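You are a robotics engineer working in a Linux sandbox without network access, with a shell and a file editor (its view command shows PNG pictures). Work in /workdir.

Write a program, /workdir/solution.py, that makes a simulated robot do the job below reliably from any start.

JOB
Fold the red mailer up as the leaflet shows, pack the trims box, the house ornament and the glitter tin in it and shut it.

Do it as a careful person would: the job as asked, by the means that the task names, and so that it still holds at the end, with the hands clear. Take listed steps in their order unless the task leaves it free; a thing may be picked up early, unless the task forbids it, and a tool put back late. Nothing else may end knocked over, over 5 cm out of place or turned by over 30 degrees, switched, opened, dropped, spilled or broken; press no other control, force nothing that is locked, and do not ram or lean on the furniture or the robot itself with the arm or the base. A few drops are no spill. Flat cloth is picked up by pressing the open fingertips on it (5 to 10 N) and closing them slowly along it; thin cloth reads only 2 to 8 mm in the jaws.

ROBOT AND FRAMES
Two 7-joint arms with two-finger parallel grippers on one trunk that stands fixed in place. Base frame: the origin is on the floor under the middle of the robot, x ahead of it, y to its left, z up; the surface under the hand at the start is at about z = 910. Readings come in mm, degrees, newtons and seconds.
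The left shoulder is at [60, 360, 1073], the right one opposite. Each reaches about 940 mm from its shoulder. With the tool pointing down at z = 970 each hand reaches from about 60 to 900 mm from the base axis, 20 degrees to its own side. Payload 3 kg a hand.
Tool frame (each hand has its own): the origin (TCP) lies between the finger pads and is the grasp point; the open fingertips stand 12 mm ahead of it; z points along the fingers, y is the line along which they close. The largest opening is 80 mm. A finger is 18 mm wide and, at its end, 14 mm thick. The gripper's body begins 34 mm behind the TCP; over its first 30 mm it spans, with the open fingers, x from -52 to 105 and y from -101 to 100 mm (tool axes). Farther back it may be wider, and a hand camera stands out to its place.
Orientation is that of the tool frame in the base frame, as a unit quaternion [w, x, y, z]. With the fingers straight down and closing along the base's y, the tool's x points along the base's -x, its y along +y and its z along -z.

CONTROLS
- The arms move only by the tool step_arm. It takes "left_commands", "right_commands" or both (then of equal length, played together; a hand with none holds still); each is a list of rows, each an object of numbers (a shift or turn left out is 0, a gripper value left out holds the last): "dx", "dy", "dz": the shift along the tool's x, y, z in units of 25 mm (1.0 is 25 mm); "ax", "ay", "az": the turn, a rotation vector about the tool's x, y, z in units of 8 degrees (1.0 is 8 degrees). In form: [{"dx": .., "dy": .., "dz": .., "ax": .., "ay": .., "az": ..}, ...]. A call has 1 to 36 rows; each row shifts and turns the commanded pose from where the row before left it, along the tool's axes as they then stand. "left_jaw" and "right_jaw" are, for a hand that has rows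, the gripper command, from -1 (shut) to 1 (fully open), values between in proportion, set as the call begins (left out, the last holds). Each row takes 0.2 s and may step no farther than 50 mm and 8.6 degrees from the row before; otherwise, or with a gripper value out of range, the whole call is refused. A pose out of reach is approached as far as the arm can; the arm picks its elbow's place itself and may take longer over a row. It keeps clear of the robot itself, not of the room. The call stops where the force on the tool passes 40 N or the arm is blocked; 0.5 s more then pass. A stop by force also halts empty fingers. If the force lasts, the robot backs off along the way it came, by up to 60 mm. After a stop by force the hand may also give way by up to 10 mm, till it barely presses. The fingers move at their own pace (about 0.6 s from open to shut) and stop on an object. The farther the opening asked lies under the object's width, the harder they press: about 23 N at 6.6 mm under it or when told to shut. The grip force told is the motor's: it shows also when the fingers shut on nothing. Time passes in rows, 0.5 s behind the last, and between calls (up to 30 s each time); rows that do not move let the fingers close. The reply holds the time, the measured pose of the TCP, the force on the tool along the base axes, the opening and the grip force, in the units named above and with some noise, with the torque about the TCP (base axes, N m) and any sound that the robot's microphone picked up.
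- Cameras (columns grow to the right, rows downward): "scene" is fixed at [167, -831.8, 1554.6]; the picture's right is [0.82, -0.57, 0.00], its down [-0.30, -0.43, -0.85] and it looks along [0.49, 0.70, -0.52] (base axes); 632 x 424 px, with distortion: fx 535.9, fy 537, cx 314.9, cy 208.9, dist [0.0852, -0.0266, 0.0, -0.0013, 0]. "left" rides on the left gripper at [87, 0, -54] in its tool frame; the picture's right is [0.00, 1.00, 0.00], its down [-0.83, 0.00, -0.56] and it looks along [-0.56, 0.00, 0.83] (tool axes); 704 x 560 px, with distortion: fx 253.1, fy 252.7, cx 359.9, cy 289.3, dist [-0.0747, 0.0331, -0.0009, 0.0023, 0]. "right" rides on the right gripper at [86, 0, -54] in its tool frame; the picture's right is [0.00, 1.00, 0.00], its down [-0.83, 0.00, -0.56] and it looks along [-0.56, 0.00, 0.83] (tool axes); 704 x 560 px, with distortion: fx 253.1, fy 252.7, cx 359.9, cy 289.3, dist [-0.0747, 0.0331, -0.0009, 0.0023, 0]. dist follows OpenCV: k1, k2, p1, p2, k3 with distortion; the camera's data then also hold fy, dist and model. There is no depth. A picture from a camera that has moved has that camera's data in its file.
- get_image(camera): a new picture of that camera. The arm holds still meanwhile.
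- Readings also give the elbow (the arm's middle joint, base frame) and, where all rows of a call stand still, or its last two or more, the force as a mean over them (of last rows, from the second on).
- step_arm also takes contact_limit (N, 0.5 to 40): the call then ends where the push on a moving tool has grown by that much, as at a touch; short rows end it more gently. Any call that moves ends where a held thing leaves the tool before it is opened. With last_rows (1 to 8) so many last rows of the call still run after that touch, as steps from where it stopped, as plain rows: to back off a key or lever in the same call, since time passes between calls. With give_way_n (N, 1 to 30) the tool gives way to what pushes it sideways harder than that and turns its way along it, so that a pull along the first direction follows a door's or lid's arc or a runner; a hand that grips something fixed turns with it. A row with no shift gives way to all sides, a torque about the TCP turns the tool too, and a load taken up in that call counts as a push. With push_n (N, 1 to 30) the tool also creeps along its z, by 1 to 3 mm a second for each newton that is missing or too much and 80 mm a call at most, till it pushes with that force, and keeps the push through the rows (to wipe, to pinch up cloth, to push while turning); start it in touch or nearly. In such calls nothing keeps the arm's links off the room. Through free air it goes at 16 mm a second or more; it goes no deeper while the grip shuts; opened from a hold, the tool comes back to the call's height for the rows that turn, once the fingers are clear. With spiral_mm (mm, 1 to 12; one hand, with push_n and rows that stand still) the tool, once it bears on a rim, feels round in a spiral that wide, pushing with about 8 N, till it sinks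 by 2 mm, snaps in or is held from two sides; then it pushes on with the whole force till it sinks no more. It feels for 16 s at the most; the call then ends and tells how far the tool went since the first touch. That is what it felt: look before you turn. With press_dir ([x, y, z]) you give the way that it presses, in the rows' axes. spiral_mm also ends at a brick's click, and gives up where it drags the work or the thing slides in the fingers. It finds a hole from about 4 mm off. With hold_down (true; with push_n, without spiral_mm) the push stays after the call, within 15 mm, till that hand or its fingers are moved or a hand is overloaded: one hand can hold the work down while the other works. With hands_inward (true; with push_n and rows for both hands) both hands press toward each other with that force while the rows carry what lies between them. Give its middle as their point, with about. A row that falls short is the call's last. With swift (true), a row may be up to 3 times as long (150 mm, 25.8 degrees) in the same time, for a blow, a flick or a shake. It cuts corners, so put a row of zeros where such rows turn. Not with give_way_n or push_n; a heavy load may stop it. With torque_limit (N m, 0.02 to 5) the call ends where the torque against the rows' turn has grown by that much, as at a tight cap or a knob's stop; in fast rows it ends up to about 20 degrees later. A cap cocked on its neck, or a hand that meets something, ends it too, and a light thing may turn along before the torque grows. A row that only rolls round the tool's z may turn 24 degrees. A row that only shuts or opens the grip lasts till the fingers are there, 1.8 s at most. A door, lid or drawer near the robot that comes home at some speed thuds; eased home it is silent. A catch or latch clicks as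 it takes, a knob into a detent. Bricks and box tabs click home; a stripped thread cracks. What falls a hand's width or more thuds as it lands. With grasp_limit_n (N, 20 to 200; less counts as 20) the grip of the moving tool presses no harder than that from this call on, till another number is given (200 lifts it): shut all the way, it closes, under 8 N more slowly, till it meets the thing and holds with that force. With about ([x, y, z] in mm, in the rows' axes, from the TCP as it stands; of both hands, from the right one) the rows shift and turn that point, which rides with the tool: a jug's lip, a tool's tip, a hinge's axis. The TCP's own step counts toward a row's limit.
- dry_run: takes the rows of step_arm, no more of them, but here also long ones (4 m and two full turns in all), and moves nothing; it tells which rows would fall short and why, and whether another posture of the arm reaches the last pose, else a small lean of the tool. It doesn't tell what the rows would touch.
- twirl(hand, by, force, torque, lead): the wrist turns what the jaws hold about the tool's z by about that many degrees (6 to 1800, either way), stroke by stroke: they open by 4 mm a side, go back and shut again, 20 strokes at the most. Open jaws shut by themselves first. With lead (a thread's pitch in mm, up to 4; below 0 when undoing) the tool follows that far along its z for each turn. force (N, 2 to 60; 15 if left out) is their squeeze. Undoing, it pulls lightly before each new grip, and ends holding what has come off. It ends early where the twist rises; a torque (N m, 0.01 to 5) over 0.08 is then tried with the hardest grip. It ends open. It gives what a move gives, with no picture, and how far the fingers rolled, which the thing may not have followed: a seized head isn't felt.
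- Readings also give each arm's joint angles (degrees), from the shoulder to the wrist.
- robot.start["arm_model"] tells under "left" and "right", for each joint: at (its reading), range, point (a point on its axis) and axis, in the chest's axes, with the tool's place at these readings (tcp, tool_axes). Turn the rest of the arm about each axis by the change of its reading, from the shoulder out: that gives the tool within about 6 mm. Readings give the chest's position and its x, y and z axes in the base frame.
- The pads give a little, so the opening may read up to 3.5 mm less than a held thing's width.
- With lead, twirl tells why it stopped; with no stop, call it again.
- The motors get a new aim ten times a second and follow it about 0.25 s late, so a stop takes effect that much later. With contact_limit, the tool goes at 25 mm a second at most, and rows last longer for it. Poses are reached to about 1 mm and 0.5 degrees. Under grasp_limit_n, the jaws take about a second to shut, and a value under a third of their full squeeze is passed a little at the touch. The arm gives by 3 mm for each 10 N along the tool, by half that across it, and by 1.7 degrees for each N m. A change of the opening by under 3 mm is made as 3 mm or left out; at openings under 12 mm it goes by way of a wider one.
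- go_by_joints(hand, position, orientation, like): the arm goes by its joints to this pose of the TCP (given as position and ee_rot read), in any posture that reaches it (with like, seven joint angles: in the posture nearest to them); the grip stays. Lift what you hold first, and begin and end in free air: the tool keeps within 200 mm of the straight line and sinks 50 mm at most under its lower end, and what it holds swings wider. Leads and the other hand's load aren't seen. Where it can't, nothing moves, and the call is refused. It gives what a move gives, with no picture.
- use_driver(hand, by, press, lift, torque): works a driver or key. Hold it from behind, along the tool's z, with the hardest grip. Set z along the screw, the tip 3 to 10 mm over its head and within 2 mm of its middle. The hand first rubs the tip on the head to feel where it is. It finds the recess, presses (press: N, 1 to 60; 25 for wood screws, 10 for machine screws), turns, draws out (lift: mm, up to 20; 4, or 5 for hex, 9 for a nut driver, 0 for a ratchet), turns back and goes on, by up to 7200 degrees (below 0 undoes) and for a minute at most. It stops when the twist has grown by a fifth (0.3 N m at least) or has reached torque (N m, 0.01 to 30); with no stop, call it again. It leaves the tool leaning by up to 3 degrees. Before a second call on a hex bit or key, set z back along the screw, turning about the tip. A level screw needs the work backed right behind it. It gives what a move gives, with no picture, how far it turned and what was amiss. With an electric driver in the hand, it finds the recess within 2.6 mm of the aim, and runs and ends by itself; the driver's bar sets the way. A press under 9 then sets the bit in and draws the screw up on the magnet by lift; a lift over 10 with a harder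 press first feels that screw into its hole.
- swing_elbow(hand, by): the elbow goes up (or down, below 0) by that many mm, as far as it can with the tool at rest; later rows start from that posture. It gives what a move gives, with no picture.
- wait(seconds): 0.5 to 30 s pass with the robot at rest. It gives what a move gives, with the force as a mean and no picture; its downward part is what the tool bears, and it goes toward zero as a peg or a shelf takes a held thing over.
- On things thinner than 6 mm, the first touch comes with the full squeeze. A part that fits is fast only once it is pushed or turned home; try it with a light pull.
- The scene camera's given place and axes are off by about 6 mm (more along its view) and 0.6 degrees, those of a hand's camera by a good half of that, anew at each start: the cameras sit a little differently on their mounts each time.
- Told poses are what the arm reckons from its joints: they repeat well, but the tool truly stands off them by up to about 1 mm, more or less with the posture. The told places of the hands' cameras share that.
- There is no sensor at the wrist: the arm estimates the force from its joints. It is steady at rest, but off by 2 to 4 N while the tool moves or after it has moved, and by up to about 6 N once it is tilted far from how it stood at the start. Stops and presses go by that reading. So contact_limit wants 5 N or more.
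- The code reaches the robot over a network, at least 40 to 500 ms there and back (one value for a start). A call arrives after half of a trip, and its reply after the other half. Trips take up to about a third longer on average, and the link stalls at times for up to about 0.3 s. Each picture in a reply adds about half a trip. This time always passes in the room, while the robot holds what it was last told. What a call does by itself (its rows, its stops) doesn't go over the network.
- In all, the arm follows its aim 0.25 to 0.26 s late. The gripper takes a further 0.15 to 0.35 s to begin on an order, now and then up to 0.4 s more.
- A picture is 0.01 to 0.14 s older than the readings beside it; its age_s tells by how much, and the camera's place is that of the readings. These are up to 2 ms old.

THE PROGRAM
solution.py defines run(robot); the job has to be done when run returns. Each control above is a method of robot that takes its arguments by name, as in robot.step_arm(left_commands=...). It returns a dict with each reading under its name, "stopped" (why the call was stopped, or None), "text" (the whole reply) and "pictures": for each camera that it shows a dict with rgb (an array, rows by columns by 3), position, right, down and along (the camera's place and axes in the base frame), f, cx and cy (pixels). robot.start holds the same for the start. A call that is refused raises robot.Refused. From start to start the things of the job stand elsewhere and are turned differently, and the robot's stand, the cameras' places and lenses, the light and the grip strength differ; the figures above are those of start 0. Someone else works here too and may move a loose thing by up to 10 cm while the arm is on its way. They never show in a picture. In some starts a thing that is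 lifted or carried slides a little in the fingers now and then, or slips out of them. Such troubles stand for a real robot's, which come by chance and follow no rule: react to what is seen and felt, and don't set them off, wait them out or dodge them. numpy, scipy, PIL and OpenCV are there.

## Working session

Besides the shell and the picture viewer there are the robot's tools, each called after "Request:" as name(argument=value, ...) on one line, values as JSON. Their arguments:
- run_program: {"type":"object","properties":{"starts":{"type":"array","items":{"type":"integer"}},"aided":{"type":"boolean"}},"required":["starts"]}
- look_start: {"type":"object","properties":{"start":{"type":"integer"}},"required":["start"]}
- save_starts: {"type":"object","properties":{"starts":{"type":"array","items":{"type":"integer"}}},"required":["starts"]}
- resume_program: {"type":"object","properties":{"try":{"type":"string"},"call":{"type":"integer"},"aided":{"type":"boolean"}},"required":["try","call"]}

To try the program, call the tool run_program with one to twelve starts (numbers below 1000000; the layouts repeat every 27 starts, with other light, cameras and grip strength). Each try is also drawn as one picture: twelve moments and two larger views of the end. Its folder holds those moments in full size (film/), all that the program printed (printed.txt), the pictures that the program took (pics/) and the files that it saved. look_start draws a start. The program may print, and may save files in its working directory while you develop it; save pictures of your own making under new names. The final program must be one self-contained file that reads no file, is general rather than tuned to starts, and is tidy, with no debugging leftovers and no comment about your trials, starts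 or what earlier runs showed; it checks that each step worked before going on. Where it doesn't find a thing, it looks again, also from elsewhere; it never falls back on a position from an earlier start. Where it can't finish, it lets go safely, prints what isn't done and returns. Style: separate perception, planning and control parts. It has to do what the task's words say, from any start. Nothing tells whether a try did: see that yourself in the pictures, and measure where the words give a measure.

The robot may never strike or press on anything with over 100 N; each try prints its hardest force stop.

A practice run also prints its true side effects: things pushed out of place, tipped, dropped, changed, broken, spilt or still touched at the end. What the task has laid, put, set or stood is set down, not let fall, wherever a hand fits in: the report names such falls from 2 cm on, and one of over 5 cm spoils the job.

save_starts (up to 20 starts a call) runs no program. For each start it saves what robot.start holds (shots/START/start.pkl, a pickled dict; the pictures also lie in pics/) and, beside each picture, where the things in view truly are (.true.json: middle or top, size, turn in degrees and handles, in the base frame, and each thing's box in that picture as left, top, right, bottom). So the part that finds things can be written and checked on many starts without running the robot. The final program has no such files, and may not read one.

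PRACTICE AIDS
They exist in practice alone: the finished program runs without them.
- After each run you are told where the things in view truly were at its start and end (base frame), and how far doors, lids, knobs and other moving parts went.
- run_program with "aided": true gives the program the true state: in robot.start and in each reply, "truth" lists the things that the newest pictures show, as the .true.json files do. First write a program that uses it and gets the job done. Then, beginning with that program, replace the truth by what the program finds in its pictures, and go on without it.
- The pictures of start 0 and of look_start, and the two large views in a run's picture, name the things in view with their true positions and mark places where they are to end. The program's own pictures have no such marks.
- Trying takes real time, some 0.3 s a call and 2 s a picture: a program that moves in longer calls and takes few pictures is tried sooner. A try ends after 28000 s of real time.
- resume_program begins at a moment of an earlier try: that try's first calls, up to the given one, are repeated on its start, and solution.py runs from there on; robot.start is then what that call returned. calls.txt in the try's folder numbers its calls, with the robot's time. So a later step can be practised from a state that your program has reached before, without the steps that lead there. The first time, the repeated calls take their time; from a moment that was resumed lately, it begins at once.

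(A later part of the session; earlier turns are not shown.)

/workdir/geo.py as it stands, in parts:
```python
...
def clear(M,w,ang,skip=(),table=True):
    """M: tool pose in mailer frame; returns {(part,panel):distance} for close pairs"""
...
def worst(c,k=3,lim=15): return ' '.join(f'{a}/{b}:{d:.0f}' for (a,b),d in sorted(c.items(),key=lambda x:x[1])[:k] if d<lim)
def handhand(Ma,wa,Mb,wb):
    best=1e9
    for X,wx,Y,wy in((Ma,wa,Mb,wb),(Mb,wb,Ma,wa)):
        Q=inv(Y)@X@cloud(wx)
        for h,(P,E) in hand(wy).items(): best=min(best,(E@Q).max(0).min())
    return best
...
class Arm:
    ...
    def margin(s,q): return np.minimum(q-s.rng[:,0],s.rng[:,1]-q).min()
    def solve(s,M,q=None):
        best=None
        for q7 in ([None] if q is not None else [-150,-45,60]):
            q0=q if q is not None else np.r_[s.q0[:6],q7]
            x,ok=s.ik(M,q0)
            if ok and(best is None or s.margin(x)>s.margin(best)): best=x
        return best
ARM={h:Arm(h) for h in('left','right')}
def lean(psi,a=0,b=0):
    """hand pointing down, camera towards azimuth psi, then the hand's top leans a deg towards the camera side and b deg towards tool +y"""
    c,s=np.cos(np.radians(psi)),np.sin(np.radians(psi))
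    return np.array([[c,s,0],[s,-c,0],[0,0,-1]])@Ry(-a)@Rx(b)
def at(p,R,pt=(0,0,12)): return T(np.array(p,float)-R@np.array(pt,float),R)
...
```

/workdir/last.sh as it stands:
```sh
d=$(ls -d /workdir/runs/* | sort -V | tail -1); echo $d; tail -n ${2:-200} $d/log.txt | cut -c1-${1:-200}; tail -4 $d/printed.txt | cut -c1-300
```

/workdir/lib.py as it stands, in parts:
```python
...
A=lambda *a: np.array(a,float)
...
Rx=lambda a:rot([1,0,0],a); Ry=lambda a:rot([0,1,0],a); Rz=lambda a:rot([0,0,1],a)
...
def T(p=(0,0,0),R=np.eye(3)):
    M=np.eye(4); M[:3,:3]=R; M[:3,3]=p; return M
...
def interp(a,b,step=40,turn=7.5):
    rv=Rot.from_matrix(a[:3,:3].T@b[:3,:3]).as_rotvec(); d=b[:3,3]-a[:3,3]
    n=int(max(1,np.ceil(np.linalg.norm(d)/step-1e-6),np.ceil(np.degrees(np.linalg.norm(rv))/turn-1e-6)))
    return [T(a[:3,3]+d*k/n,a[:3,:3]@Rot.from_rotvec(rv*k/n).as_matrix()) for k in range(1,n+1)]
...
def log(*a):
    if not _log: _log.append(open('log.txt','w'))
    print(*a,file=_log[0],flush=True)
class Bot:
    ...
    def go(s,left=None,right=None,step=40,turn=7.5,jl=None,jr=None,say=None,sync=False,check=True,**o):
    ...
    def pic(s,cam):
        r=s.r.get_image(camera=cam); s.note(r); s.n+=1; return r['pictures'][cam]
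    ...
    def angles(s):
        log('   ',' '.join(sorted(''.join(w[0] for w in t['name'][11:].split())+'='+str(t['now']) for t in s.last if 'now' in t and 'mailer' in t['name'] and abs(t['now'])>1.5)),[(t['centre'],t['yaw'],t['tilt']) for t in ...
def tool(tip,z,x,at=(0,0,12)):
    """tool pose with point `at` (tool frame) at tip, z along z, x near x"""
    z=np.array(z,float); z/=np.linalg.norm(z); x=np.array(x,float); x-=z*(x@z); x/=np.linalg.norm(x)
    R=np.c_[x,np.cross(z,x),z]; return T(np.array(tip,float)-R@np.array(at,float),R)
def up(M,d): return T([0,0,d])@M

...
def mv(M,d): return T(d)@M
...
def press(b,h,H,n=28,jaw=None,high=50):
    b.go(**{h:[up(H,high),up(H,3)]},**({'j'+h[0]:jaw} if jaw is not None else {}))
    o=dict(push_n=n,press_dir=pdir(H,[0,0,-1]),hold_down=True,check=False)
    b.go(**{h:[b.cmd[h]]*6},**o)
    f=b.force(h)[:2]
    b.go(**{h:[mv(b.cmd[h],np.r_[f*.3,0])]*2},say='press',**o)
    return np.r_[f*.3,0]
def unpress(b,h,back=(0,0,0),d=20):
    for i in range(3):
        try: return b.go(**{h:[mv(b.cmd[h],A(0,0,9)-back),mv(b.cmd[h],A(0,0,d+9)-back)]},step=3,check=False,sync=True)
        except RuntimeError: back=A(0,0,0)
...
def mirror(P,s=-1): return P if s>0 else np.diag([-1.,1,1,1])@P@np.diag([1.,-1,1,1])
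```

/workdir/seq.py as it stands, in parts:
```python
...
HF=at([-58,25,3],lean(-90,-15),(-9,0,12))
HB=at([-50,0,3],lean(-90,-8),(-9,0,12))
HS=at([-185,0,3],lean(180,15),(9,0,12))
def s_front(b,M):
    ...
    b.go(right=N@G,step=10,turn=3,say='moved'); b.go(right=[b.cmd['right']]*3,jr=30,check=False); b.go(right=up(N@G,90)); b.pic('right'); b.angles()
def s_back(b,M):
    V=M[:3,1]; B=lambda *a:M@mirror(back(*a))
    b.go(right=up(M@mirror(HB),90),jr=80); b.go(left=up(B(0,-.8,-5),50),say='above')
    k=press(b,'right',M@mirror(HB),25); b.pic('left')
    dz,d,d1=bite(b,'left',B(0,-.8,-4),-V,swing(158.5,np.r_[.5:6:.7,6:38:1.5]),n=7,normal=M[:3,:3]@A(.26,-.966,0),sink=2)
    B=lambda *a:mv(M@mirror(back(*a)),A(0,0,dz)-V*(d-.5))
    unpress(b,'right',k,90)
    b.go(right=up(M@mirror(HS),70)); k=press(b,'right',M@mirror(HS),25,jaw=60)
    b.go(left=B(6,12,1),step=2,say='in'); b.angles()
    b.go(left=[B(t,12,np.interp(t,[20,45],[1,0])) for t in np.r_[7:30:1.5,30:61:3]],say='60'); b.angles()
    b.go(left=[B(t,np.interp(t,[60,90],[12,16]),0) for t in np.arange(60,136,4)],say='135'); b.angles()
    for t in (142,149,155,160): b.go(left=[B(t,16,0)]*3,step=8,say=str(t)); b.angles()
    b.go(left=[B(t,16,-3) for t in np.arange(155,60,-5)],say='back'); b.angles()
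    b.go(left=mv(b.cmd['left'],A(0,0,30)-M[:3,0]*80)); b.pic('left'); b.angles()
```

```bash
cd /workdir; cat > t2.py <<'E'
from geo import *
from seq import *
def rod(th,psi=160,a=45,r=188,u=82):
    t=np.radians(th); return at([u,54.1+r*np.cos(t),1.5+r*np.sin(t)],lean(psi,-a),(0,0,-4))
for xc in (595,620):
  M=T([xc,125,910],Rz(-90))
  for psi in (160,145,130):
    q=None; print('xc',xc,'psi',psi)
    for th in (6,20,40,60,90,120,140):
        P=mirror(rod(th,psi)); q=ARM['left'].solve(M@P,q)
        best=None
        for d in np.arange(12,-3,-.25):
            c=clear(P,0,dict(fw=80,bw=th+d-5,l=8))
            if min(v for k,v in c.items() if k[0][0]=='f' and k[1]!='table')<0: break
        if xc==595: print(th,'d',d,worst(c,6,12),end=' | ')
        print(None if q is None else (round(ARM['left'].margin(q)),q[3].round()),end='\n' if xc==595 else ' ')
    print()
E
python3 t2.py
```

```text
xc 595 psi 160
6 d 11.75 body/llw:-21 body/l:-3 body/tf:-0 f+b/l:-0 f+b/llw:-0 f+/table:3 | (40, np.float64(77.0))
20 d 11.25 body/llw:-12 f+b/l:-0 body/tf:-0 f+b/tf:1 body/l:1 f+b/llw:1 | (38, np.float64(80.0))
40 d 10.75 body/tf:-1 f+b/tf:-0 body/llw:2 f+b/llw:7 f+b/l:8 body/l:9 | (36, np.float64(89.0))
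60 d 9.5 body/tf:-3 f+b/tf:-0 f+b/l:11 f+/tf:11 f+b/llw:12 | (35, np.float64(100.0))
90 d 6.5 f+b/tf:-0 body/tf:0 f+/tf:3 f+/l:4 f+b/l:9 | (37, np.float64(120.0))
120 d 6.25 f+/tf:-0 f+/l:3 f+b/tf:5 f-/l:6 f-/tf:6 body/tf:9 | (35, np.float64(139.0))
140 d 6.75 f+/tf:-0 f-/tf:4 f+/l:5 f-/l:5 f+b/tf:7 f-b/tf:12 | (25, np.float64(149.0))

xc 595 psi 145
6 d 12.0 body/llw:-22 body/l:-13 body/tf:-4 f+b/l:-0 f+b/tf:1 f+/table:3 | (32, np.float64(85.0))
20 d 12.0 body/llw:-15 body/l:-5 body/tf:-4 f+b/tf:-2 f+b/l:-1 f+b/llw:2 | (30, np.float64(88.0))
40 d 12.0 body/tf:-7 body/llw:-2 f+b/tf:-2 body/l:0 f+b/l:2 f+b/llw:3 | (27, np.float64(96.0))
60 d 12.0 body/tf:-12 f+b/tf:-0 f+b/l:8 body/l:9 body/llw:11 | (26, np.float64(107.0))
90 d 8.75 body/tf:-8 f+b/tf:-0 f+/tf:7 f+/l:10 f+b/l:11 | (27, np.float64(125.0))
120 d 5.75 f+/tf:-0 f+b/tf:1 body/tf:2 f+/l:3 f-/l:6 f-/tf:6 | (31, np.float64(143.0))
140 d 6.25 f+/tf:-1 f-/tf:3 f+/l:4 f-/l:4 f+b/tf:5 f-b/tf:9 | (22, np.float64(152.0))

xc 595 psi 130
6 d 11.5 body/llw:-21 body/l:-16 body/tf:-6 f+b/l:-0 f+b/tf:1 f+/table:3 | (24, np.float64(89.0))
20 d 12.0 body/llw:-16 body/l:-10 body/tf:-7 f+b/tf:-1 f+b/l:-0 f+b/llw:6 | (21, np.float64(92.0))
40 d 12.0 body/tf:-11 body/llw:-4 body/l:-4 f+b/l:-2 f+b/tf:-2 f+b/llw:6 | (18, np.float64(100.0))
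60 d 12.0 body/tf:-17 f+b/tf:-1 body/l:4 f+b/l:8 body/llw:10 | (16, np.float64(111.0))
90 d 10.75 body/tf:-17 f+b/tf:-0 f+/tf:11 | (14, np.float64(129.0))
120 d 6.5 body/tf:-5 f+b/tf:-1 f+/tf:3 f+/l:4 f-/l:8 f-/tf:8 | (21, np.float64(146.0))
140 d 5.5 f+/tf:-0 f-/tf:3 f+/l:3 f-/l:3 body/tf:4 f+b/tf:4 | (22, np.float64(152.0))

xc 620 psi 160
(36, np.float64(67.0)) (34, np.float64(71.0)) (33, np.float64(81.0)) (34, np.float64(94.0)) (36, np.float64(115.0)) (40, np.float64(134.0)) (30, np.float64(144.0)) 
xc 620 psi 145
(28, np.float64(77.0)) (26, np.float64(81.0)) (25, np.float64(90.0)) (24, np.float64(101.0)) (26, np.float64(120.0)) (33, np.float64(139.0)) (26, np.float64(148.0)) 
xc 620 psi 130
(20, np.float64(81.0)) (19, np.float64(85.0)) (17, np.float64(94.0)) (15, np.float64(105.0)) (13, np.float64(124.0)) (21, np.float64(141.0)) (26, np.float64(148.0)) 
```

```bash
cd /workdir; cat > t2.py <<'E'
from geo import *
from seq import *
def rod(th,r=196):
    t=np.radians(th); b=np.interp(th,[8,35],[36,48]); rho=np.interp(th,[15,85],[0,90]); u=np.interp(th,[8,35],[79,72])
    return at([u,54.1+r*np.cos(t),1.5+r*np.sin(t)],lean(-90,0,-b)@Rz(-rho),(0,-47,12))
H=at([30,-14,3],lean(-90,4,0),(9,0,12))
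for xc in (595,620):
    M=T([xc,125,910],Rz(-90)); q=None
    for th in (1.3,10,20,30,45,60,75,90,105,120,135,145):
        P=mirror(rod(th)); q=ARM['left'].solve(M@P,q)
        if xc==595:
          for d in np.arange(14,-3,-.25):
            c=clear(P,80,dict(fw=80,bw=th+d-5,l=8))
            if min(v for k,v in c.items() if k[0][0]=='f' and k[1]=='tf')<0.3: break
          print(th,'d',d,worst(c,6,14),'hh %.0f'%handhand(P,80,H,60),worst(clear(H,60,dict(fw=80,bw=th+d-5,l=8),skip=[('f','base'),('f','table')]),3,12),end=' | ')
        print(None if q is None else (round(ARM['left'].margin(q)),int(q[3])),end='\n' if xc==595 else ' ')
    print()
E
python3 t2.py
```

```text
1.3 d 14.0 f-/tf:-2 body/tf:-1 f+/table:2 f-b/tf:7 body/l:11 body/table:11 hh 69 cam/fw:3 | (41, 51)
10 d 14.0 f-/tf:-4 body/tf:-2 f-b/tf:4 f+/tf:14 hh 69 cam/fw:3 | (44, 51)
20 d 14.0 body/tf:-2 f-/tf:-2 f-b/tf:5 hh 71 cam/fw:3 | (50, 58)
30 d 5.5 f+/tf:0 f+b/tf:1 f+/l:14 hh 70 cam/fw:3 | (58, 68)
45 d 4.5 f+/tf:-0 f+b/tf:1 f+/l:11 hh 37 cam/fw:3 | (69, 82)
60 d 3.5 f+/tf:-0 f+b/tf:0 f+/l:10 hh 40 cam/fw:3 | (79, 95)
75 d 2.75 f+/tf:0 f+b/tf:0 f+/l:11 hh 41 cam/fw:3 pilot/l:6 | (67, 107)
90 d 2.5 f+/tf:0 f+b/tf:2 f+/l:11 hh 52 pilot/l:-21 pilot/tf:2 cam/fw:3 | (56, 118)
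105 d 2.75 f+/tf:0 f+b/tf:6 f+/l:12 hh 52 l7/l:-24 l7/tf:-13 pilot/l:-1 | (45, 128)
120 d 2.75 f+/tf:-0 f+b/tf:8 f+/l:12 hh 40 l7/l:-27 l7/tf:-23 body/l:-23 | (36, 138)
135 d 2.75 f+/tf:-0 f+b/tf:10 f+/l:10 hh 32 body/l:-25 body/rlw:-25 cam/l:-10 | (27, 147)
145 d 3.0 f+/tf:0 f+/l:9 f+b/tf:12 hh 47 cam/l:-15 body/rlw:-10 body/l:-10 | (22, 152)

None None (34, 40) (51, 57) (64, 74) (76, 88) (72, 101) (61, 113) (50, 123) (40, 133) (31, 142) (26, 147) 
```

```bash
cd /workdir; cat >> lib.py <<'E'
def about(c,R): c=np.array(c,float); return T(c-R@c,R)
E
cat >> seq.py <<'E'
def wallgrip(u,phi=81,deep=1.5,psi=0):
    t=np.radians(phi); s=32.5+deep
    return at([u,-54.1-s*np.cos(t),1.5+s*np.sin(t)],Rx(90-phi)@lean(psi),(0,0,0))
def rod(th,r=196,u0=79):
    t=np.radians(th); b=np.interp(th,[8,35],[36,48]); rho=np.interp(th,[15,85],[0,90]); u=np.interp(th,[8,35],[u0,72])
    return at([u,54.1+r*np.cos(t),1.5+r*np.sin(t)],Rx(np.interp(th,[10,45],[5,0]))@lean(-90,0,-b)@Rz(-rho),(0,-47,12))
HB=at([30,-12,3],lean(-90,2,0),(9,0,12))
def s_back(b,M):
    U=M[:3,0]; R=lambda *a:M@mirror(rod(*a)); G=wallgrip(30)
    b.go(right=[up(M@G,70),M@G],left=[mv(R(1.6),A(0,0,80)-U*50)],jr=36,jl=80,say='at wall')
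    b.go(right=[b.cmd['right']]*4,left=mv(R(1.6),-U*50+A(0,0,20)),jr=0,check=False,say='grip'); b.pic('left')
    tilt=lambda k:M@about([239,0,0],Ry(11*k))@about([0,-54.1,0],Rx(8*k))@G
    b.go(right=[tilt(k) for k in np.linspace(.1,1,10)],say='roll'); b.pic('left'); b.angles(); log(b.tr['red mailer tuck flap']['centre'])
    b.go(left=[mv(R(1.6),-U*30),R(1.6)],step=8,say='under'); b.angles()
    b.go(right=[tilt(k) for k in np.linspace(.9,0,10)],say='unroll'); b.pic('left'); b.angles()
    b.go(right=[b.cmd['right']]*3,jr=36,check=False); b.go(right=up(M@G,70)); b.angles()
    k=press(b,'right',M@HB,25,jaw=60,high=70); b.angles()
    for t0,t1 in ((2,20),(20,45),(45,72)): b.go(left=[R(t) for t in np.arange(t0,t1+1,2.5)],say=str(t1)); b.angles()
    b.go(left=[R(t) for t in np.arange(70,34,-4)],say='ease'); b.angles()
    unpress(b,'right',k,90)
    b.go(right=up(M@mirror(HS),70)); k=press(b,'right',M@mirror(HS),25,jaw=60); b.pic('left'); b.angles()
    for t0,t1 in ((38,90),(90,130),(130,138),(138,144)): b.go(left=[R(t) for t in np.arange(t0,t1+1,2)],say=str(t1)); b.angles()
    b.go(left=[R(t) for t in np.arange(140,66,-5)],say='back'); b.angles()
    b.go(left=mv(b.cmd['left'],A(0,0,60)-U*90)); b.pic('left'); b.angles()
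E
python3 - <<'E'
import re
s=open('/workdir/seq.py').read()
i=s.index('def s_back'); j=s.index('def wallgrip')
s=s[:i]+s[j:]
s=s.replace("HB=at([-50,0,3],lean(-90,-8),(-9,0,12))\n","")
open('/workdir/seq.py','w').write(s)
E
cat solution.py
```

```text
import sys; sys.path.insert(0,'/workdir')
from seq import *
def run(robot):
    b=Bot(robot); b.pic('right'); s_back(b,b.mailer())
```

Request:
resume_program(try="026_start2", call=43, aided=true)

```text
start 2: the program ran to its end; ended at 165 s after 49 calls; force stops 0; side effects: mailer right inner is still touched; picture: runs/034_start2/film.png
truly, at the start (base frame, mm): red mailer middle [630.0, 126.0, 911.0], turned -92.0 degrees; trims box middle [798.0, -95.0, 919.0], turned 25.0 degrees; red mailer inside top [634.0, 126.0, 913.0], turned -92.0 degrees; house ornament middle [500.0, -160.0, 919.0], turned -166.0 degrees; glitter tin middle [640.0, -185.0, 919.0], turned -36.0 degrees; red door gable middle [502.0, -350.0, 975.0], turned -135.0 degrees; window wall middle [442.0, -290.0, 949.0], turned -135.0 degrees; window wall middle [472.0, -320.0, 949.0], turned -135.0 degrees; snowy tree middle [565.0, -257.0, 957.0], turned -90.0 degrees; blue window gable middle [531.0, -380.0, 975.0], turned -135.0 degrees; red mailer left front ear middle [546.0, 248.0, 911.0], turned to -0.0 degrees (shut 90.0, open 0.0); red mailer front wall middle [542.0, 129.0, 911.0], turned to 0.0 degrees (shut 90.0, open 0.0); snowy tree middle [618.0, -310.0, 957.0], turned -90.0 degrees; red mailer left outer wall middle [633.0, 259.0, 911.0], turned to -0.0 degrees (shut 90.0, open 0.0); wall holder middle [487.0, -335.0, 919.0], turned -135.0 degrees; red mailer left wall top middle [634.0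, 296.0, 911.0], turned to 0.0 degrees (shut 90.0, open 0.0)
truly, at the end (base frame, mm): red mailer middle [594.0, 124.0, 912.0], turned -92.0 degrees; trims box middle [798.0, -95.0, 919.0], turned 25.0 degrees; red mailer inside top [598.0, 124.0, 913.0], turned -92.0 degrees; house ornament middle [500.0, -160.0, 919.0], turned -166.0 degrees; glitter tin middle [640.0, -185.0, 919.0], turned -36.0 degrees; red mailer right wall top middle [590.0, -46.0, 911.0], turned to -0.9 degrees (shut 90.0, open 0.0); red mailer right inner wall middle [589.0, -82.0, 911.0], turned to 1.0 degrees (shut 90.0, open 0.0); red mailer right outer wall middle [591.0, -8.0, 912.0], turned to -0.0 degrees (shut 90.0, open 0.0); red mailer right front ear middle [531.0, 7.0, 944.0], turned to -1.2 degrees (shut 90.0, open 0.0); red mailer right back ear middle [678.0, 3.0, 912.0], turned to 0.1 degrees (shut 90.0, open 0.0); red mailer right lid wing middle [765.0, 7.0, 912.0], turned to 1.2 degrees (shut 90.0, open 0.0); red mailer front wall middle [535.0, 126.0, 945.0], turned to 80.4 degrees (shut 90.0, open 0.0); red mailer back wall middle [683.0, 122.0, 912.0], turned to -0.0 degrees (shut 90.0, open 0.0); snowy tree middle [565.0, -257.0, 957.0], turned -90.0 degrees; red mailer lid middle [769.0, 119.0, 912.0], turned to 0.0 degrees (shut 90.0, open 0.0); snowy tree middle [618.0, -310.0, 957.0], turned -90.0 degrees
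truly, parts that move: red mailer left front ear turns from 90 (shut) to 0 (open) degrees: -0 at the start, -1.2 to -0 on the way, -1.2 at the end; red mailer front wall turns from 90 (shut) to 0 (open) degrees: 0 at the start, 0 to 83.3 on the way, 80.4 at the end; red mailer left outer wall turns from 90 (shut) to 0 (open) degrees: -0 at the start, -0 to -0 on the way, 0 at the end; red mailer left wall top turns from 90 (shut) to 0 (open) degrees: 0 at the start, 0 to 0 on the way, 0 at the end; red mailer right front ear turns from 90 (shut) to 0 (open) degrees: -1.2 at the start, -1.2 to -1.2 on the way, -1.2 at the end; red mailer right outer wall turns from 90 (shut) to 0 (open) degrees: 0.1 at the start, 0 to 2.2 on the way, -0 at the end; red mailer right wall top turns from 90 (shut) to 0 (open) degrees: -0 at the start, -0.9 to 1 on the way, -0.9 at the end; red mailer back wall turns from 90 (shut) to 0 (open) degrees: -0 at the start, -0.1 to 1.1 on the way, -0 at the end
```

```bash
cd /workdir; bash last.sh 220
```

```text
/workdir/runs/034_start2
#3 t=81.3 at wall l p[ 840.1  226.3 1035.4] e[-0.7  2.3  1.2] 0.2 F[-2.6 -1.1  0. ] w80.0 r p[534.7  96.2 945.1] e[0.1 0.2 0. ] 0.3 F[-0.1  1.8  0.1] w35.6 
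#4 t=83.9 grip l p[840.3 226.4 974.5] e[-0.5  2.4  0.3] 0.2 F[-2.6  0.4  1.2] w80.0 r p[534.7  96.1 945.2] e[0.1 0.1 0.1] 0.2 F[-0.2  1.9  0.2] w2.8 
#7 t=88.0 roll r p[529.8  85.7 983.7] e[0.  0.  0.4] 0.3 F[-0.2  2.6  0.2] w2.8 
    fw=68.8 row=2.2 [([593.0, 122.0, 953.0], -90.0, 12)]
[850.0, 127.0, 934.0]
#10 t=91.7 under l p[841.4 176.8 954.5] e[0.6 2.8 0.3] 0.1 F[-1.2  0.8  0.7] w80.0 
    fw=68.8 row=2.2 [([593.0, 122.0, 953.0], -90.0, 12)]
#12 t=95.3 unroll r p[534.8  95.8 945.3] e[ 0.2 -0.2  0.2] 0.3 F[ 0.3  1.8 -0.3] w2.8 
    fw=83.2 [([594.0, 126.0, 913.0], -91.0, 2)]
    fw=80.4 [([595.0, 124.0, 912.0], -92.0, 0)]
#20 t=108.0 press r p[590.7  95.9 925.2] e[ 2.2  1.8 -3.1] 0.3 F[ 0.8  1.4 23.6] w59.3 
    fw=80.4 [([595.0, 124.0, 911.0], -92.0, 0)]
#22 t=111.0 20 l p[ 825.4  176.9 1016.1] e[-0.2  2.2 -0.2] 0.3 F[-1.6 -0.1 -0.3] w80.0 
    fw=80.4 [([595.0, 124.0, 911.0], -92.0, 0)]
#24 t=115.4 45 l p[ 757.6  184.5 1085.4] e[ 0.2  2.2 -0. ] 0.2 F[-1.2 -0.2 -0.2] w80.0 
    fw=80.4 [([595.0, 124.0, 911.0], -92.0, 0)]
#26 t=119.2 72 l p[ 662.   199.5 1116. ] e[ 0.1  1.3 -0.1] 0.4 F[-0.4 -0.6 -1.2] w80.0 
    fw=80.4 [([595.0, 124.0, 911.0], -92.0, 0)]
#28 t=122.5 ease l p[ 778.5  181.6 1070.1] e[-0.2  2.  -0.1] 0.1 F[-2.2 -0.9 -0.5] w80.0 
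    fw=80.4 [([595.0, 124.0, 911.0], -92.0, 0)]
#35 t=139.9 press r p[594.1 -54.1 926.6] e[ 2.5 -0.1 -3.3] 0.3 F[ 0.6  1.9 24.2] w59.8 
    fw=80.4 [([594.0, 124.0, 912.0], -92.0, 0)]
#38 t=147.4 90 l p[ 601.1  208.4 1115.5] e[ 0.   1.5 -0. ] 0.3 F[ 1.1 -0.4 -0.4] w80.0 
    fw=80.4 [([594.0, 124.0, 912.0], -92.0, 0)]
#40 t=153.0 130 l p[ 475.2  208.1 1069.1] e[ 0.1  1.2 -0.6] 0.4 F[ 0.9 -0.9  0.1] w80.0 
    fw=80.4 [([594.0, 124.0, 912.0], -92.0, 0)]
#42 t=155.4 138 l p[ 455.7  208.2 1050.4] e[ 0.3  1.3 -0.3] 0.3 F[-0.6  2.1  1.3] w80.0 
    fw=80.4 [([594.0, 124.0, 912.0], -92.0, 0)]
#44 t=157.6 144 l p[ 442.3  207.5 1034.4] e[-0.2  0.6 -0.3] 0.3 F[-1.2  0.4  0.6] w80.0 
    fw=80.4 [([594.0, 124.0, 912.0], -92.0, 0)]
#46 t=162.2 back l p[ 670.7  198.1 1115.4] e[-0.1  1.6  0.2] 0.3 F[-3.1  1.1 -0.1] w80.0 
    fw=80.4 [([594.0, 124.0, 912.0], -92.0, 0)]
    fw=80.4 [([594.0, 124.0, 912.0], -92.0, 0)]
```

```bash
cd /workdir; cat > t2.py <<'E'
from geo import *
from seq import *
def rod(th,psi,r=126):
    t=np.radians(th); a=np.interp(th,[17,40],[62,70])
    return at([116,54.1+r*np.cos(t),1.5+r*np.sin(t)],lean(psi,-a),(0,0,12))
for psi in (180,170):
  for xc in (595,620):
    M=T([xc,125,910],Rz(-90)); q=None
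    for th in (17,30,45,60,75,90,105,120,135,145):
        P=mirror(rod(th,psi)); q=ARM['left'].solve(M@P,q)
        if xc==595:
          for d in np.arange(25,-3,-.5):
            c=clear(P,0,dict(fw=80,bw=th+d-5,l=8,llw=12))
            if min(v for k,v in c.items() if k[0][0]=='f' and k[1]=='llw')<0.3: break
          print(th,'d',d,worst(c,5,20),'hh %.0f'%handhand(P,0,HB,60),end=' | ')
        print(None if q is None else (round(ARM['left'].margin(q)),q.round().astype(int).tolist() if xc==595 else 0),end='\n' if xc==595 else ' ')
    print()
print(ARM['left'].rng)
E
python3 t2.py
```

```text
17 d 12.0 f+b/llw:0 body/llw:2 f+/llw:5 f-b/llw:8 f-/llw:10 hh 69 | (56, [-5, 43, 1, 82, 64, 78, 57])
30 d 10.5 f+b/llw:-0 f+/llw:4 body/llw:5 f-b/llw:10 f-/llw:10 hh 72 | (59, [-7, 40, 1, 85, 67, 81, 56])
45 d 9.0 f+b/llw:-0 f+/llw:3 body/llw:8 f-/llw:11 f-b/llw:11 hh 80 | (63, [-7, 36, 1, 90, 69, 83, 54])
60 d 8.0 f+b/llw:-0 f+/llw:2 body/llw:9 f-/llw:11 f-b/llw:12 hh 73 | (65, [-7, 30, 1, 97, 70, 83, 54])
75 d 6.5 f+b/llw:-0 f+/llw:1 f-/llw:11 body/llw:11 f-b/llw:13 hh 47 | (67, [-7, 24, 0, 104, 70, 83, 52])
90 d 5.5 f+/llw:-1 f+b/llw:3 f-/llw:10 f-b/llw:13 body/llw:13 hh 45 | (63, [-7, 18, 0, 111, 70, 83, 50])
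105 d 6.0 f+/llw:-0 f+b/llw:4 f-/llw:8 f-b/llw:12 body/llw:16 hh 43 | (56, [-8, 14, 0, 118, 70, 82, 48])
120 d 6.0 f+/llw:-0 f+b/llw:5 f-/llw:6 f-b/llw:11 body/llw:19 hh 42 | (49, [-8, 11, 0, 125, 70, 81, 45])
135 d 5.5 f+/llw:-0 f-/llw:5 f+b/llw:6 f-b/llw:10 f+/lfe:15 hh 38 | (44, [-8, 9, 0, 130, 71, 80, 41])
145 d 5.0 f+/llw:-0 f+/lfe:0 f-/llw:3 f+b/llw:6 f-b/llw:9 hh 33 | (42, [-8, 9, 0, 132, 71, 80, 39])

(51, 0) (54, 0) (59, 0) (63, 0) (65, 0) (67, 0) (61, 0) (54, 0) (49, 0) (46, 0) 
17 d 15.0 body/llw:-0 f+b/llw:0 f+/llw:8 f-b/llw:11 f-/llw:13 hh 51 | (61, [-4, 38, 1, 91, 71, 68, 56])
30 d 14.0 f+b/llw:0 body/llw:2 f+/llw:7 f-b/llw:13 f-/llw:14 hh 50 | (64, [-5, 35, 1, 94, 74, 71, 55])
45 d 12.5 f+b/llw:0 body/llw:4 f+/llw:6 f-/llw:15 f-b/llw:15 hh 59 | (66, [-6, 30, 1, 99, 77, 74, 53])
60 d 11.0 f+b/llw:-1 body/llw:5 f+/llw:6 f+/l:17 f-/llw:17 hh 65 | (66, [-6, 24, 1, 105, 77, 74, 53])
75 d 9.5 f+b/llw:-0 body/llw:7 f+/llw:7 f+/l:16 f-b/llw:19 hh 46 | (62, [-6, 18, 0, 112, 77, 74, 52])
90 d 7.0 f+b/llw:-0 f+/llw:1 body/llw:10 f-/llw:13 f-b/llw:13 hh 42 | (55, [-6, 13, 0, 119, 77, 74, 50])
105 d 6.5 f+/llw:-0 f+b/llw:0 f-/llw:9 f-b/llw:11 body/llw:12 hh 42 | (49, [-6, 9, 0, 125, 78, 74, 48])
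120 d 6.5 f+/llw:-0 f+b/llw:3 f-/llw:6 f-b/llw:10 body/llw:14 hh 39 | (43, [-7, 6, 0, 131, 78, 73, 45])
135 d 6.0 f+/llw:-0 f+b/llw:5 f-/llw:5 f-b/llw:9 f+/lfe:15 hh 37 | (38, [-7, 4, 0, 136, 79, 73, 42])
145 d 5.5 f+/llw:-0 f+/lfe:0 f-/llw:4 f+b/llw:6 f-b/llw:9 hh 34 | (35, [-7, 5, 0, 139, 80, 73, 39])

(57, 0) (60, 0) (63, 0) (64, 0) (65, 0) (60, 0) (54, 0) (47, 0) (42, 0) (40, 0) 
[[-164.  164.]
 [ -99.   99.]
 [-164.  164.]
 [   6.  174.]
 [-164.  164.]
 [ -33.  179.]
 [-209.  119.]]
```

```bash
cd /workdir; python3 - <<'E'
s=open('/workdir/seq.py').read()
i=s.index('def rod')
s=s[:i]+'''def rod(th,r=128):
    t=np.radians(th); a=np.interp(th,[17,40],[64,70]); u=np.interp(th,[17,70],[117,112])
    return at([u,54.1+r*np.cos(t),1.5+r*np.sin(t)],lean(180,-a),(0,0,12))
HB=at([30,-12,3],lean(-90,2,0),(9,0,12))
def s_back(b,M):
    U=M[:3,0]; R=lambda *a:M@mirror(rod(*a)); G=wallgrip(30)
    b.go(right=[up(M@G,70),M@G],left=[mv(R(17),A(0,0,80)-U*60)],jr=36,jl=0,say='at wall')
    b.go(right=[b.cmd['right']]*4,left=mv(R(17),-U*60),jr=0,check=False,say='grip')
    tilt=lambda k:M@about([239,0,0],Ry(11*k))@about([0,-54.1,0],Rx(19*k))@G
    b.go(right=[tilt(k) for k in np.linspace(.1,1,10)],say='roll'); b.pic('left'); b.angles(); log(b.tr['red mailer left lid wing']['centre'])
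    b.go(left=R(17),step=8,say='under'); b.angles()
    b.go(right=[M@about([239,0,0],Ry(11*k))@about([0,-54.1,0],Rx(13+6*k))@G for k in np.linspace(.9,0,10)],say='unroll'); b.pic('left'); b.angles()
    b.go(right=[b.cmd['right']]*3,jr=36,check=False); b.go(right=b.cmd['right']@T([0,0,-70])); b.angles()
    b.go(right=[up(M@HB,70),up(M@HB,14)],jr=60)
    k=press(b,'right',M@HB,25,jaw=60,high=8); b.angles()
    if b.tr['red mailer back wall']['now']<8: raise RuntimeError('no lift')
    for t0,t1 in ((19,45),(45,72)): b.go(left=[R(t) for t in np.arange(t0,t1+1,3)],say=str(t1)); b.angles()
    b.go(left=[R(t) for t in np.arange(70,29,-4)],say='ease'); b.angles()
    unpress(b,'right',k,90)
    b.go(right=up(M@mirror(HS),70)); k=press(b,'right',M@mirror(HS),25,jaw=60); b.pic('left'); b.angles()
    for t0,t1 in ((34,90),(90,130),(130,138),(138,144)): b.go(left=[R(t) for t in np.arange(t0,t1+1,2)],say=str(t1)); b.angles()
    b.go(left=[R(t) for t in np.arange(140,66,-5)],say='back'); b.angles()
    b.go(left=mv(b.cmd['left'],-U*70)); b.pic('left'); b.angles()
'''
open('/workdir/seq.py','w').write(s)
E
```

```text
(no output)
```

Request:
resume_program(try="026_start2", call=43, aided=true)

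```text
start 2: the program ran to its end; ended at 165 s after 48 calls; force stops 0; side effects: mailer right inner is still touched; picture: runs/035_start2/film.png
truly, at the start (base frame, mm): red mailer middle [630.0, 126.0, 911.0], turned -92.0 degrees; trims box middle [798.0, -95.0, 919.0], turned 25.0 degrees; red mailer inside top [634.0, 126.0, 913.0], turned -92.0 degrees; house ornament middle [500.0, -160.0, 919.0], turned -166.0 degrees; glitter tin middle [640.0, -185.0, 919.0], turned -36.0 degrees; red door gable middle [502.0, -350.0, 975.0], turned -135.0 degrees; window wall middle [442.0, -290.0, 949.0], turned -135.0 degrees; window wall middle [472.0, -320.0, 949.0], turned -135.0 degrees; snowy tree middle [565.0, -257.0, 957.0], turned -90.0 degrees; blue window gable middle [531.0, -380.0, 975.0], turned -135.0 degrees; red mailer left front ear middle [546.0, 248.0, 911.0], turned to -0.0 degrees (shut 90.0, open 0.0); red mailer front wall middle [542.0, 129.0, 911.0], turned to 0.0 degrees (shut 90.0, open 0.0); snowy tree middle [618.0, -310.0, 957.0], turned -90.0 degrees; red mailer left outer wall middle [633.0, 259.0, 911.0], turned to -0.0 degrees (shut 90.0, open 0.0); wall holder middle [487.0, -335.0, 919.0], turned -135.0 degrees; red mailer left wall top middle [634.0, 296.0, 911.0], turned to 0.0 degrees (shut 90.0, open 0.0)
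truly, at the end (base frame, mm): red mailer middle [593.0, 121.0, 912.0], turned -92.0 degrees; trims box middle [798.0, -95.0, 919.0], turned 25.0 degrees; red mailer inside top [597.0, 121.0, 913.0], turned -92.0 degrees; house ornament middle [500.0, -160.0, 919.0], turned -166.0 degrees; glitter tin middle [640.0, -185.0, 919.0], turned -36.0 degrees; red mailer right wall top middle [586.0, -49.0, 911.0], turned to -0.9 degrees (shut 90.0, open 0.0); red mailer right inner wall middle [585.0, -85.0, 911.0], turned to 1.0 degrees (shut 90.0, open 0.0); red mailer right outer wall middle [588.0, -11.0, 911.0], turned to -0.0 degrees (shut 90.0, open 0.0); red mailer right front ear middle [528.0, 5.0, 943.0], turned to -1.1 degrees (shut 90.0, open 0.0); red mailer right back ear middle [675.0, -1.0, 912.0], turned to 0.0 degrees (shut 90.0, open 0.0); red mailer left back ear middle [684.0, 236.0, 912.0], turned to 0.0 degrees (shut 90.0, open 0.0); red mailer left inner wall middle [601.0, 327.0, 912.0], turned to -0.0 degrees (shut 90.0, open 0.0); red mailer left wall top middle [600.0, 291.0, 912.0], turned to 0.0 degrees (shut 90.0, open 0.0); red mailer left outer wall middle [598.0, 253.0, 912.0], turned to 0.0 degrees (shut 90.0, open 0.0); red mailer left lid wing middle [771.0, 225.0, 920.0], turned to 19.6 degrees (shut 90.0, open 0.0); red mailer right lid wing middle [762.0, 2.0, 912.0], turned to 1.0 degrees (shut 90.0, open 0.0)
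truly, parts that move: red mailer left front ear turns from 90 (shut) to 0 (open) degrees: -0 at the start, -1.2 to -0 on the way, -1.2 at the end; red mailer front wall turns from 90 (shut) to 0 (open) degrees: 0 at the start, 0 to 82.6 on the way, 79.9 at the end; red mailer left outer wall turns from 90 (shut) to 0 (open) degrees: -0 at the start, -0.2 to 0.1 on the way, 0 at the end; red mailer left wall top turns from 90 (shut) to 0 (open) degrees: 0 at the start, 0 to 0 on the way, 0 at the end; red mailer right front ear turns from 90 (shut) to 0 (open) degrees: -1.2 at the start, -1.2 to -1.1 on the way, -1.1 at the end; red mailer right outer wall turns from 90 (shut) to 0 (open) degrees: 0.1 at the start, 0 to 2.2 on the way, -0 at the end; red mailer right wall top turns from 90 (shut) to 0 (open) degrees: -0 at the start, -0.9 to 1.1 on the way, -0.9 at the end; red mailer back wall turns from 90 (shut) to 0 (open) degrees: -0 at the start, -0.1 to 12.4 on the way, 0.2 at the end
```

```bash
cd /workdir; bash last.sh 220
```

```text
/workdir/runs/035_start2
#3 t=82.3 at wall l p[ 769.2  315.7 1035.1] e[-1.3  1.9  0.9] 0.3 F[-0.9 -0.2 -1.4] w0.0 r p[534.9  95.8 945.2] e[ 0.3 -0.2  0.1] 0.3 F[-0.4  1.8  0.2] w35.6 
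#4 t=84.1 grip l p[769.5 315.8 954.8] e[-1.   2.   0.6] 0.4 F[-2.9  0.1  1.2] w0.0 r p[534.8  95.8 945.4] e[ 0.2 -0.2  0.3] 0.2 F[-0.7  1.7  0.2] w2.8 
#6 t=87.8 roll r p[523.7  86.2 981. ] e[0.3 0.  0.3] 0.3 F[ 0.1  2.2 -0.1] w2.8 
    fw=58.1 row=2.1 [([593.0, 123.0, 953.0], -90.0, 12)]
[766.0, 236.0, 961.0]
#9 t=92.2 under l p[769.7 257.6 954.6] e[-0.8  3.8  0.4] 0.4 F[-0.3  1.9 -0.9] w0.0 
    fw=59.3 llw=1.6 [([593.0, 122.0, 954.0], -90.0, 11)]
#11 t=95.6 unroll r p[526.7  95.9 943.7] e[-0.1 -0.1  0.7] 0.4 F[0.5 1.9 1.6] w2.8 
    fw=82.6 llw=3.6 [([592.0, 125.0, 926.0], -91.0, 15)]
    fw=80.1 llw=2.4 [([593.0, 123.0, 926.0], -91.0, 13)]
#21 t=110.0 press r p[592.6  95.8 925.2] e[ 2.4  1.  -3.1] 0.1 F[-0.7 -1.  25.3] w59.8 
    bw=12.3 fw=79.9 l=3.3 llw=28.0 [([594.0, 121.0, 911.0], -92.0, 0)]
#23 t=113.2 45 l p[ 740.9  254.6 1003.3] e[-0.8  2.8  0.4] 0.3 F[-0.2 -1.2 -1. ] w0.0 
    fw=79.9 llw=19.6 [([594.0, 121.0, 911.0], -92.0, 0)]
#25 t=116.6 72 l p[ 686.3  251.6 1037.9] e[-1.4  2.3  0.6] 0.4 F[-0.2 -0.1  0. ] w0.0 
    fw=79.9 llw=19.6 [([594.0, 121.0, 911.0], -92.0, 0)]
#27 t=120.2 ease l p[757.8 256.  980. ] e[-1.2  3.1 -0.1] 0.3 F[-2.8 -0.9 -0.5] w0.0 
    fw=79.9 llw=19.6 [([594.0, 121.0, 911.0], -92.0, 0)]
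#34 t=137.6 press r p[594.2 -53.2 926.7] e[ 1.6 -0.4 -3.2] 0.3 F[ 0.2  1.1 23.7] w59.6 
    llw=19.6 [([593.0, 121.0, 912.0], -92.0, 0)]
#37 t=146.4 90 l p[ 646.9  251.  1043.5] e[-1.2  1.7 -0.1] 0.3 F[ 1.9 -1.  -2.1] w0.0 
    llw=19.6 [([593.0, 121.0, 912.0], -92.0, 0)]
#39 t=152.1 130 l p[ 564.7  251.4 1013.5] e[-1.1  2.1 -0.2] 0.4 F[-0.6 -2.1  0.6] w0.0 
    fw=79.9 [([593.0, 121.0, 912.0], -92.0, 0)]
#41 t=154.7 138 l p[ 551.6  250.9 1001.1] e[-1.4  1.6 -0.2] 0.3 F[-0.3 -2.   0.3] w0.0 
    fw=79.9 [([593.0, 121.0, 912.0], -92.0, 0)]
#43 t=156.9 144 l p[543.5 251.5 990.4] e[-1.   2.2 -0.4] 0.3 F[-0.9 -0.7 -0.8] w0.0 
    fw=79.9 [([593.0, 121.0, 912.0], -92.0, 0)]
#45 t=161.4 back l p[ 690.4  251.5 1034.7] e[-1.5  2.2 -1.2] 0.2 F[-3.1 -3.4 -0.4] w0.0 
    llw=19.6 [([593.0, 121.0, 912.0], -92.0, 0)]
    llw=19.6 [([593.0, 121.0, 912.0], -92.0, 0)]
```

```bash
cd /workdir; python3 - <<'E'
s=open('/workdir/seq.py').read()
i=s.index('def rod')
s=s[:i]+'''def blank(roll,pitch,s=1): return about([239*s,0,0],Ry(roll*s))@about([0,-54.1,0],Rx(pitch))
def lidf(fold): return about([0,54.1,1.5],Rx(fold))
def wing(phi=0,lag=0,chi=10):
    c=np.radians(chi); return about([86.7,0,1.5],Ry(-phi))@about([0,183,1.5],Rx(-lag))@tool([113,183,1.5],[-np.cos(c),-np.sin(c),0],[0,1,0],(0,0,0))
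HB=at([30,-12,3],lean(-90,2,0),(9,0,12))
def s_back(b,M):
    U=M[:3,0]; G=wallgrip(30); W=lambda roll,pitch,fold,*a:M@blank(roll,pitch)@lidf(fold)@mirror(wing(*a))
    out=lambda P,d:P@T([0,0,-d])
    b.go(right=[up(M@G,70),M@G],left=out(W(20,1,0),70),jr=36,jl=60,say='at wall',sync=True)
    b.go(right=[M@G]*4,jr=0,check=False,say='grip')
    b.go(right=[M@blank(20*k,25*k)@G for k in np.linspace(.1,1,10)],say='roll'); b.pic('left'); b.angles(); log(b.tr['red mailer left lid wing']['centre'],W(20,1,0)@[0,0,0,1])
    b.go(left=W(20,1,0),step=10,say='astride'); b.go(left=[b.cmd['left']]*4,jl=0,check=False,say='pinch'); b.angles()
    K=np.linspace(0,1,16)[1:]
    b.go(right=[M@blank(20-20*k,25-15*k)@G for k in K],left=[W(20-20*k,1+31*k,6*k,10*k) for k in K],say='unroll'); b.angles()
    b.go(right=[b.cmd['right']]*3,jr=50,check=False); b.go(right=b.cmd['right']@T([0,0,-70])); b.angles()
    H=lambda g:mv(M@HB,(M@blank(0,g)@[30,-3,3,1]-M@[30,-3,3,1])[:3])
    b.go(right=[up(H(32),60),up(H(32),2)],jr=60,say='at base')
    b.go(right=[up(H(32-32*k),1) for k in K],left=[W(0,32-32*k,6+50*k,10) for k in K],say='down'); b.angles()
    k=press(b,'right',M@HB,25,high=2); b.angles()
    b.go(left=[W(0,0,t,10) for t in np.arange(58,77,3)],say='76'); b.angles()
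    b.go(left=[W(0,0,t,10) for t in np.arange(73,54,-3)],say='ease'); b.angles()
    unpress(b,'right',k,90); b.angles()
    b.go(right=up(M@mirror(HS),70)); k=press(b,'right',M@mirror(HS),25,jaw=60); b.angles()
    F=lambda t:W(0,0,t,np.interp(t,[60,90,130],[10,0,-10]),max(0,t-112))
    for t0,t1 in ((58,100),(100,130),(130,138),(138,144)): b.go(left=[F(t) for t in np.arange(t0,t1+1,2)],say=str(t1),jl=20); b.angles()
    b.go(left=[F(t) for t in np.arange(140,81,-4)],say='back'); b.angles()
    b.go(left=out(b.cmd['left'],70)); b.pic('left'); b.angles()
'''
open('/workdir/seq.py','w').write(s)
E
cat > t2.py <<'E'
from geo import *
from seq import *
M=T([595,125,910],Rz(-90)); q=None
W=lambda roll,pitch,fold,*a:blank(roll,pitch)@lidf(fold)@mirror(wing(*a))
def show(n,P,w):
    global q
    q=ARM['left'].solve(M@P,q); c=clear(P,w,dict(fw=80,bw=90))
    print(n,worst({k:v for k,v in c.items() if k[1] in('table','lfe','fw')},3,50),None if q is None else (round(ARM['left'].margin(q)),q.round().astype(int).tolist()))
for k in (0,.3,.6,1): show('unroll',W(20-20*k,1+31*k,6*k,10*k),3)
for k in (.3,.6,1): show('down',W(0,32-32*k,6+50*k,10),3)
for t in (76,100,120,130,144): show(t,W(0,0,t,np.interp(t,[60,90,130],[10,0,-10]),max(0,t-112)),20)
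E
python3 t2.py
```

```text
unroll body/table:41 (6, [-10, 49, 10, 66, 59, 91, -203])
unroll body/table:46 (0, [-28, 52, 40, 71, 40, 81, -209])
unroll  (6, [-49, 73, 78, 81, 3, 67, -203])
unroll  (1, [-60, 88, 90, 95, -14, 58, -208])
down  (0, [-61, 94, 93, 96, -22, 58, -209])
down body/table:48 None
down body/table:40 (33, [-6, 31, -1, 98, 77, 84, 86])
76  (56, [-7, 25, 0, 107, 79, 86, 63])
100 body/lfe:42 (59, [-8, 19, 0, 115, 77, 89, 35])
120 body/lfe:27 f+/fw:41 f+/lfe:44 (52, [-8, 14, 0, 122, 73, 88, 20])
130 f+/fw:21 f+/lfe:22 body/lfe:25 (49, [-8, 13, 0, 125, 71, 86, 19])
144 f+/lfe:-4 f+b/lfe:3 f+/fw:8 (43, [-7, 11, 0, 131, 72, 82, 16])
```

```bash
cd /workdir; python3 - <<'E'
s=open('/workdir/seq.py').read()
s=s.replace("W(20,1,0)","W(20,1,0,0,-35)")
s=s.replace("jl=0,check=False,say='pinch'); b.angles()","jl=26,check=False,say='fork'); b.angles()")
s=s.replace("left=[W(20-20*k,1+31*k,6*k,10*k) for k in K],say='unroll'); b.angles()","left=[W(20-20*k,1+31*k,6*k,10*k,-35+35*k) for k in K],say='unroll'); b.angles()\n    b.go(left=[b.cmd['left']]*4,jl=0,check=False,say='pinch'); b.angles()")
s=s.replace("(100,130),(130,138),(138,144)","(100,130),(130,136),(136,140)")
open('/workdir/seq.py','w').write(s)
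E
sed -i 's/show(.unroll.,W(20-20\*k,1+31\*k,6\*k,10\*k),3)/show("unroll",W(20-20*k,1+31*k,6*k,10*k,-35+35*k),3)/' t2.py; python3 t2.py | head -7
```

```text
unroll  (0, [-44, 77, 81, 72, -11, 72, -209])
unroll  (2, [-46, 82, 86, 75, -15, 71, -207])
unroll  (1, [-51, 84, 88, 82, -14, 67, -208])
unroll  (1, [-60, 88, 90, 95, -14, 58, -208])
down  (0, [-61, 94, 93, 96, -22, 58, -209])
down body/table:48 None
down body/table:40 (33, [-6, 31, -1, 98, 77, 84, 86])
```

Request:
resume_program(try="026_start2", call=43, aided=true)

```text
start 2: the program crashed; ended at 78 s after 2 calls; force stops 0; side effects: none; picture: runs/036_start2/film.png
truly, at the start (base frame, mm): red mailer middle [630.0, 126.0, 911.0], turned -92.0 degrees; trims box middle [798.0, -95.0, 919.0], turned 25.0 degrees; red mailer inside top [634.0, 126.0, 913.0], turned -92.0 degrees; house ornament middle [500.0, -160.0, 919.0], turned -166.0 degrees; glitter tin middle [640.0, -185.0, 919.0], turned -36.0 degrees; red door gable middle [502.0, -350.0, 975.0], turned -135.0 degrees; window wall middle [442.0, -290.0, 949.0], turned -135.0 degrees; window wall middle [472.0, -320.0, 949.0], turned -135.0 degrees; snowy tree middle [565.0, -257.0, 957.0], turned -90.0 degrees; blue window gable middle [531.0, -380.0, 975.0], turned -135.0 degrees; red mailer left front ear middle [546.0, 248.0, 911.0], turned to -0.0 degrees (shut 90.0, open 0.0); red mailer front wall middle [542.0, 129.0, 911.0], turned to 0.0 degrees (shut 90.0, open 0.0); snowy tree middle [618.0, -310.0, 957.0], turned -90.0 degrees; red mailer left outer wall middle [633.0, 259.0, 911.0], turned to -0.0 degrees (shut 90.0, open 0.0); wall holder middle [487.0, -335.0, 919.0], turned -135.0 degrees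; red mailer left wall top middle [634.0, 296.0, 911.0], turned to 0.0 degrees (shut 90.0, open 0.0)
truly, at the end (base frame, mm): red mailer middle [594.0, 126.0, 912.0], turned -90.0 degrees; trims box middle [798.0, -95.0, 919.0], turned 25.0 degrees; red mailer inside top [598.0, 126.0, 913.0], turned -90.0 degrees; house ornament middle [500.0, -160.0, 919.0], turned -166.0 degrees; glitter tin middle [640.0, -185.0, 919.0], turned -36.0 degrees; red mailer front wall middle [535.0, 126.0, 945.0], turned to 80.5 degrees (shut 90.0, open 0.0); red mailer right front ear middle [535.0, 7.0, 944.0], turned to -1.2 degrees (shut 90.0, open 0.0); red mailer right outer wall middle [594.0, -7.0, 912.0], turned to 0.1 degrees (shut 90.0, open 0.0); red mailer left front ear middle [534.0, 245.0, 944.0], turned to -1.2 degrees (shut 90.0, open 0.0); red mailer right wall top middle [595.0, -44.0, 912.0], turned to -0.0 degrees (shut 90.0, open 0.0); red mailer back wall middle [682.0, 126.0, 912.0], turned to -0.0 degrees (shut 90.0, open 0.0); red mailer right back ear middle [681.0, 7.0, 912.0], turned to 0.0 degrees (shut 90.0, open 0.0); red mailer right inner wall middle [595.0, -81.0, 912.0], turned to -0.0 degrees (shut 90.0, open 0.0); red mailer left outer wall middle [594.0, 258.0, 912.0], turned to 0.0 degrees (shut 90.0, open 0.0); red mailer left inner wall middle [594.0, 333.0, 912.0], turned to 0.0 degrees (shut 90.0, open 0.0); red mailer left wall top middle [594.0, 296.0, 912.0], turned to 0.0 degrees (shut 90.0, open 0.0)
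truly, parts that move: red mailer left front ear turns from 90 (shut) to 0 (open) degrees: -0 at the start, -1.2 to -0 on the way, -1.2 at the end; red mailer front wall turns from 90 (shut) to 0 (open) degrees: 0 at the start, 0 to 80.5 on the way, 80.5 at the end; red mailer left outer wall turns from 90 (shut) to 0 (open) degrees: -0 at the start, -0 to -0 on the way, 0 at the end; red mailer left wall top turns from 90 (shut) to 0 (open) degrees: 0 at the start, 0 to 0 on the way, 0 at the end; red mailer right front ear turns from 90 (shut) to 0 (open) degrees: -1.2 at the start, -1.2 to -1.2 on the way, -1.2 at the end; red mailer right outer wall turns from 90 (shut) to 0 (open) degrees: 0.1 at the start, 0.1 to 0.1 on the way, 0.1 at the end; red mailer right wall top turns from 90 (shut) to 0 (open) degrees: -0 at the start, -0 to -0 on the way, -0 at the end; red mailer back wall turns from 90 (shut) to 0 (open) degrees: -0 at the start, -0 to -0 on the way, -0 at the end
Traceback (most recent call last):
  File "solution.py", line 4, in run
    b=Bot(robot); b.pic('right'); s_back(b,b.mailer())
                                  ~~~~~~^^^^^^^^^^^^^^
  File "/workdir/seq.py", line 42, in s_back
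    b.go(right=[up(M@G,70),M@G],left=out(W(20,1,0,0,-35),70),jr=36,jl=60,say='at wall',sync=True)
    ~~~~^^^^^^^^^^^^^^^^^^^^^^^^^^^^^^^^^^^^^^^^^^^^^^^^^^^^^^^^^^^^^^^^^^^^^^^^^^^^^^^^^^^^^^^^^
  File "/workdir/lib.py", line 49, in go
    if d['text']!='every row is in reach': raise RuntimeError('reach')
                                           ^^^^^^^^^^^^^^^^^^^^^^^^^^^
RuntimeError: reach
```

```bash
cd /workdir; bash last.sh 220
```

```text
/workdir/runs/036_start2
DRY at wall left hand would fall short: row 20 (row 20: joint 7 at its end (1 is at the shoulder); short by 6.0 mm and 3.0 degrees; another posture of the arm reaches the last pose)
  File "/workdir/lib.py", line 49, in go
    if d['text']!='every row is in reach': raise RuntimeError('reach')
                                           ^^^^^^^^^^^^^^^^^^^^^^^^^^^
RuntimeError: reach
```

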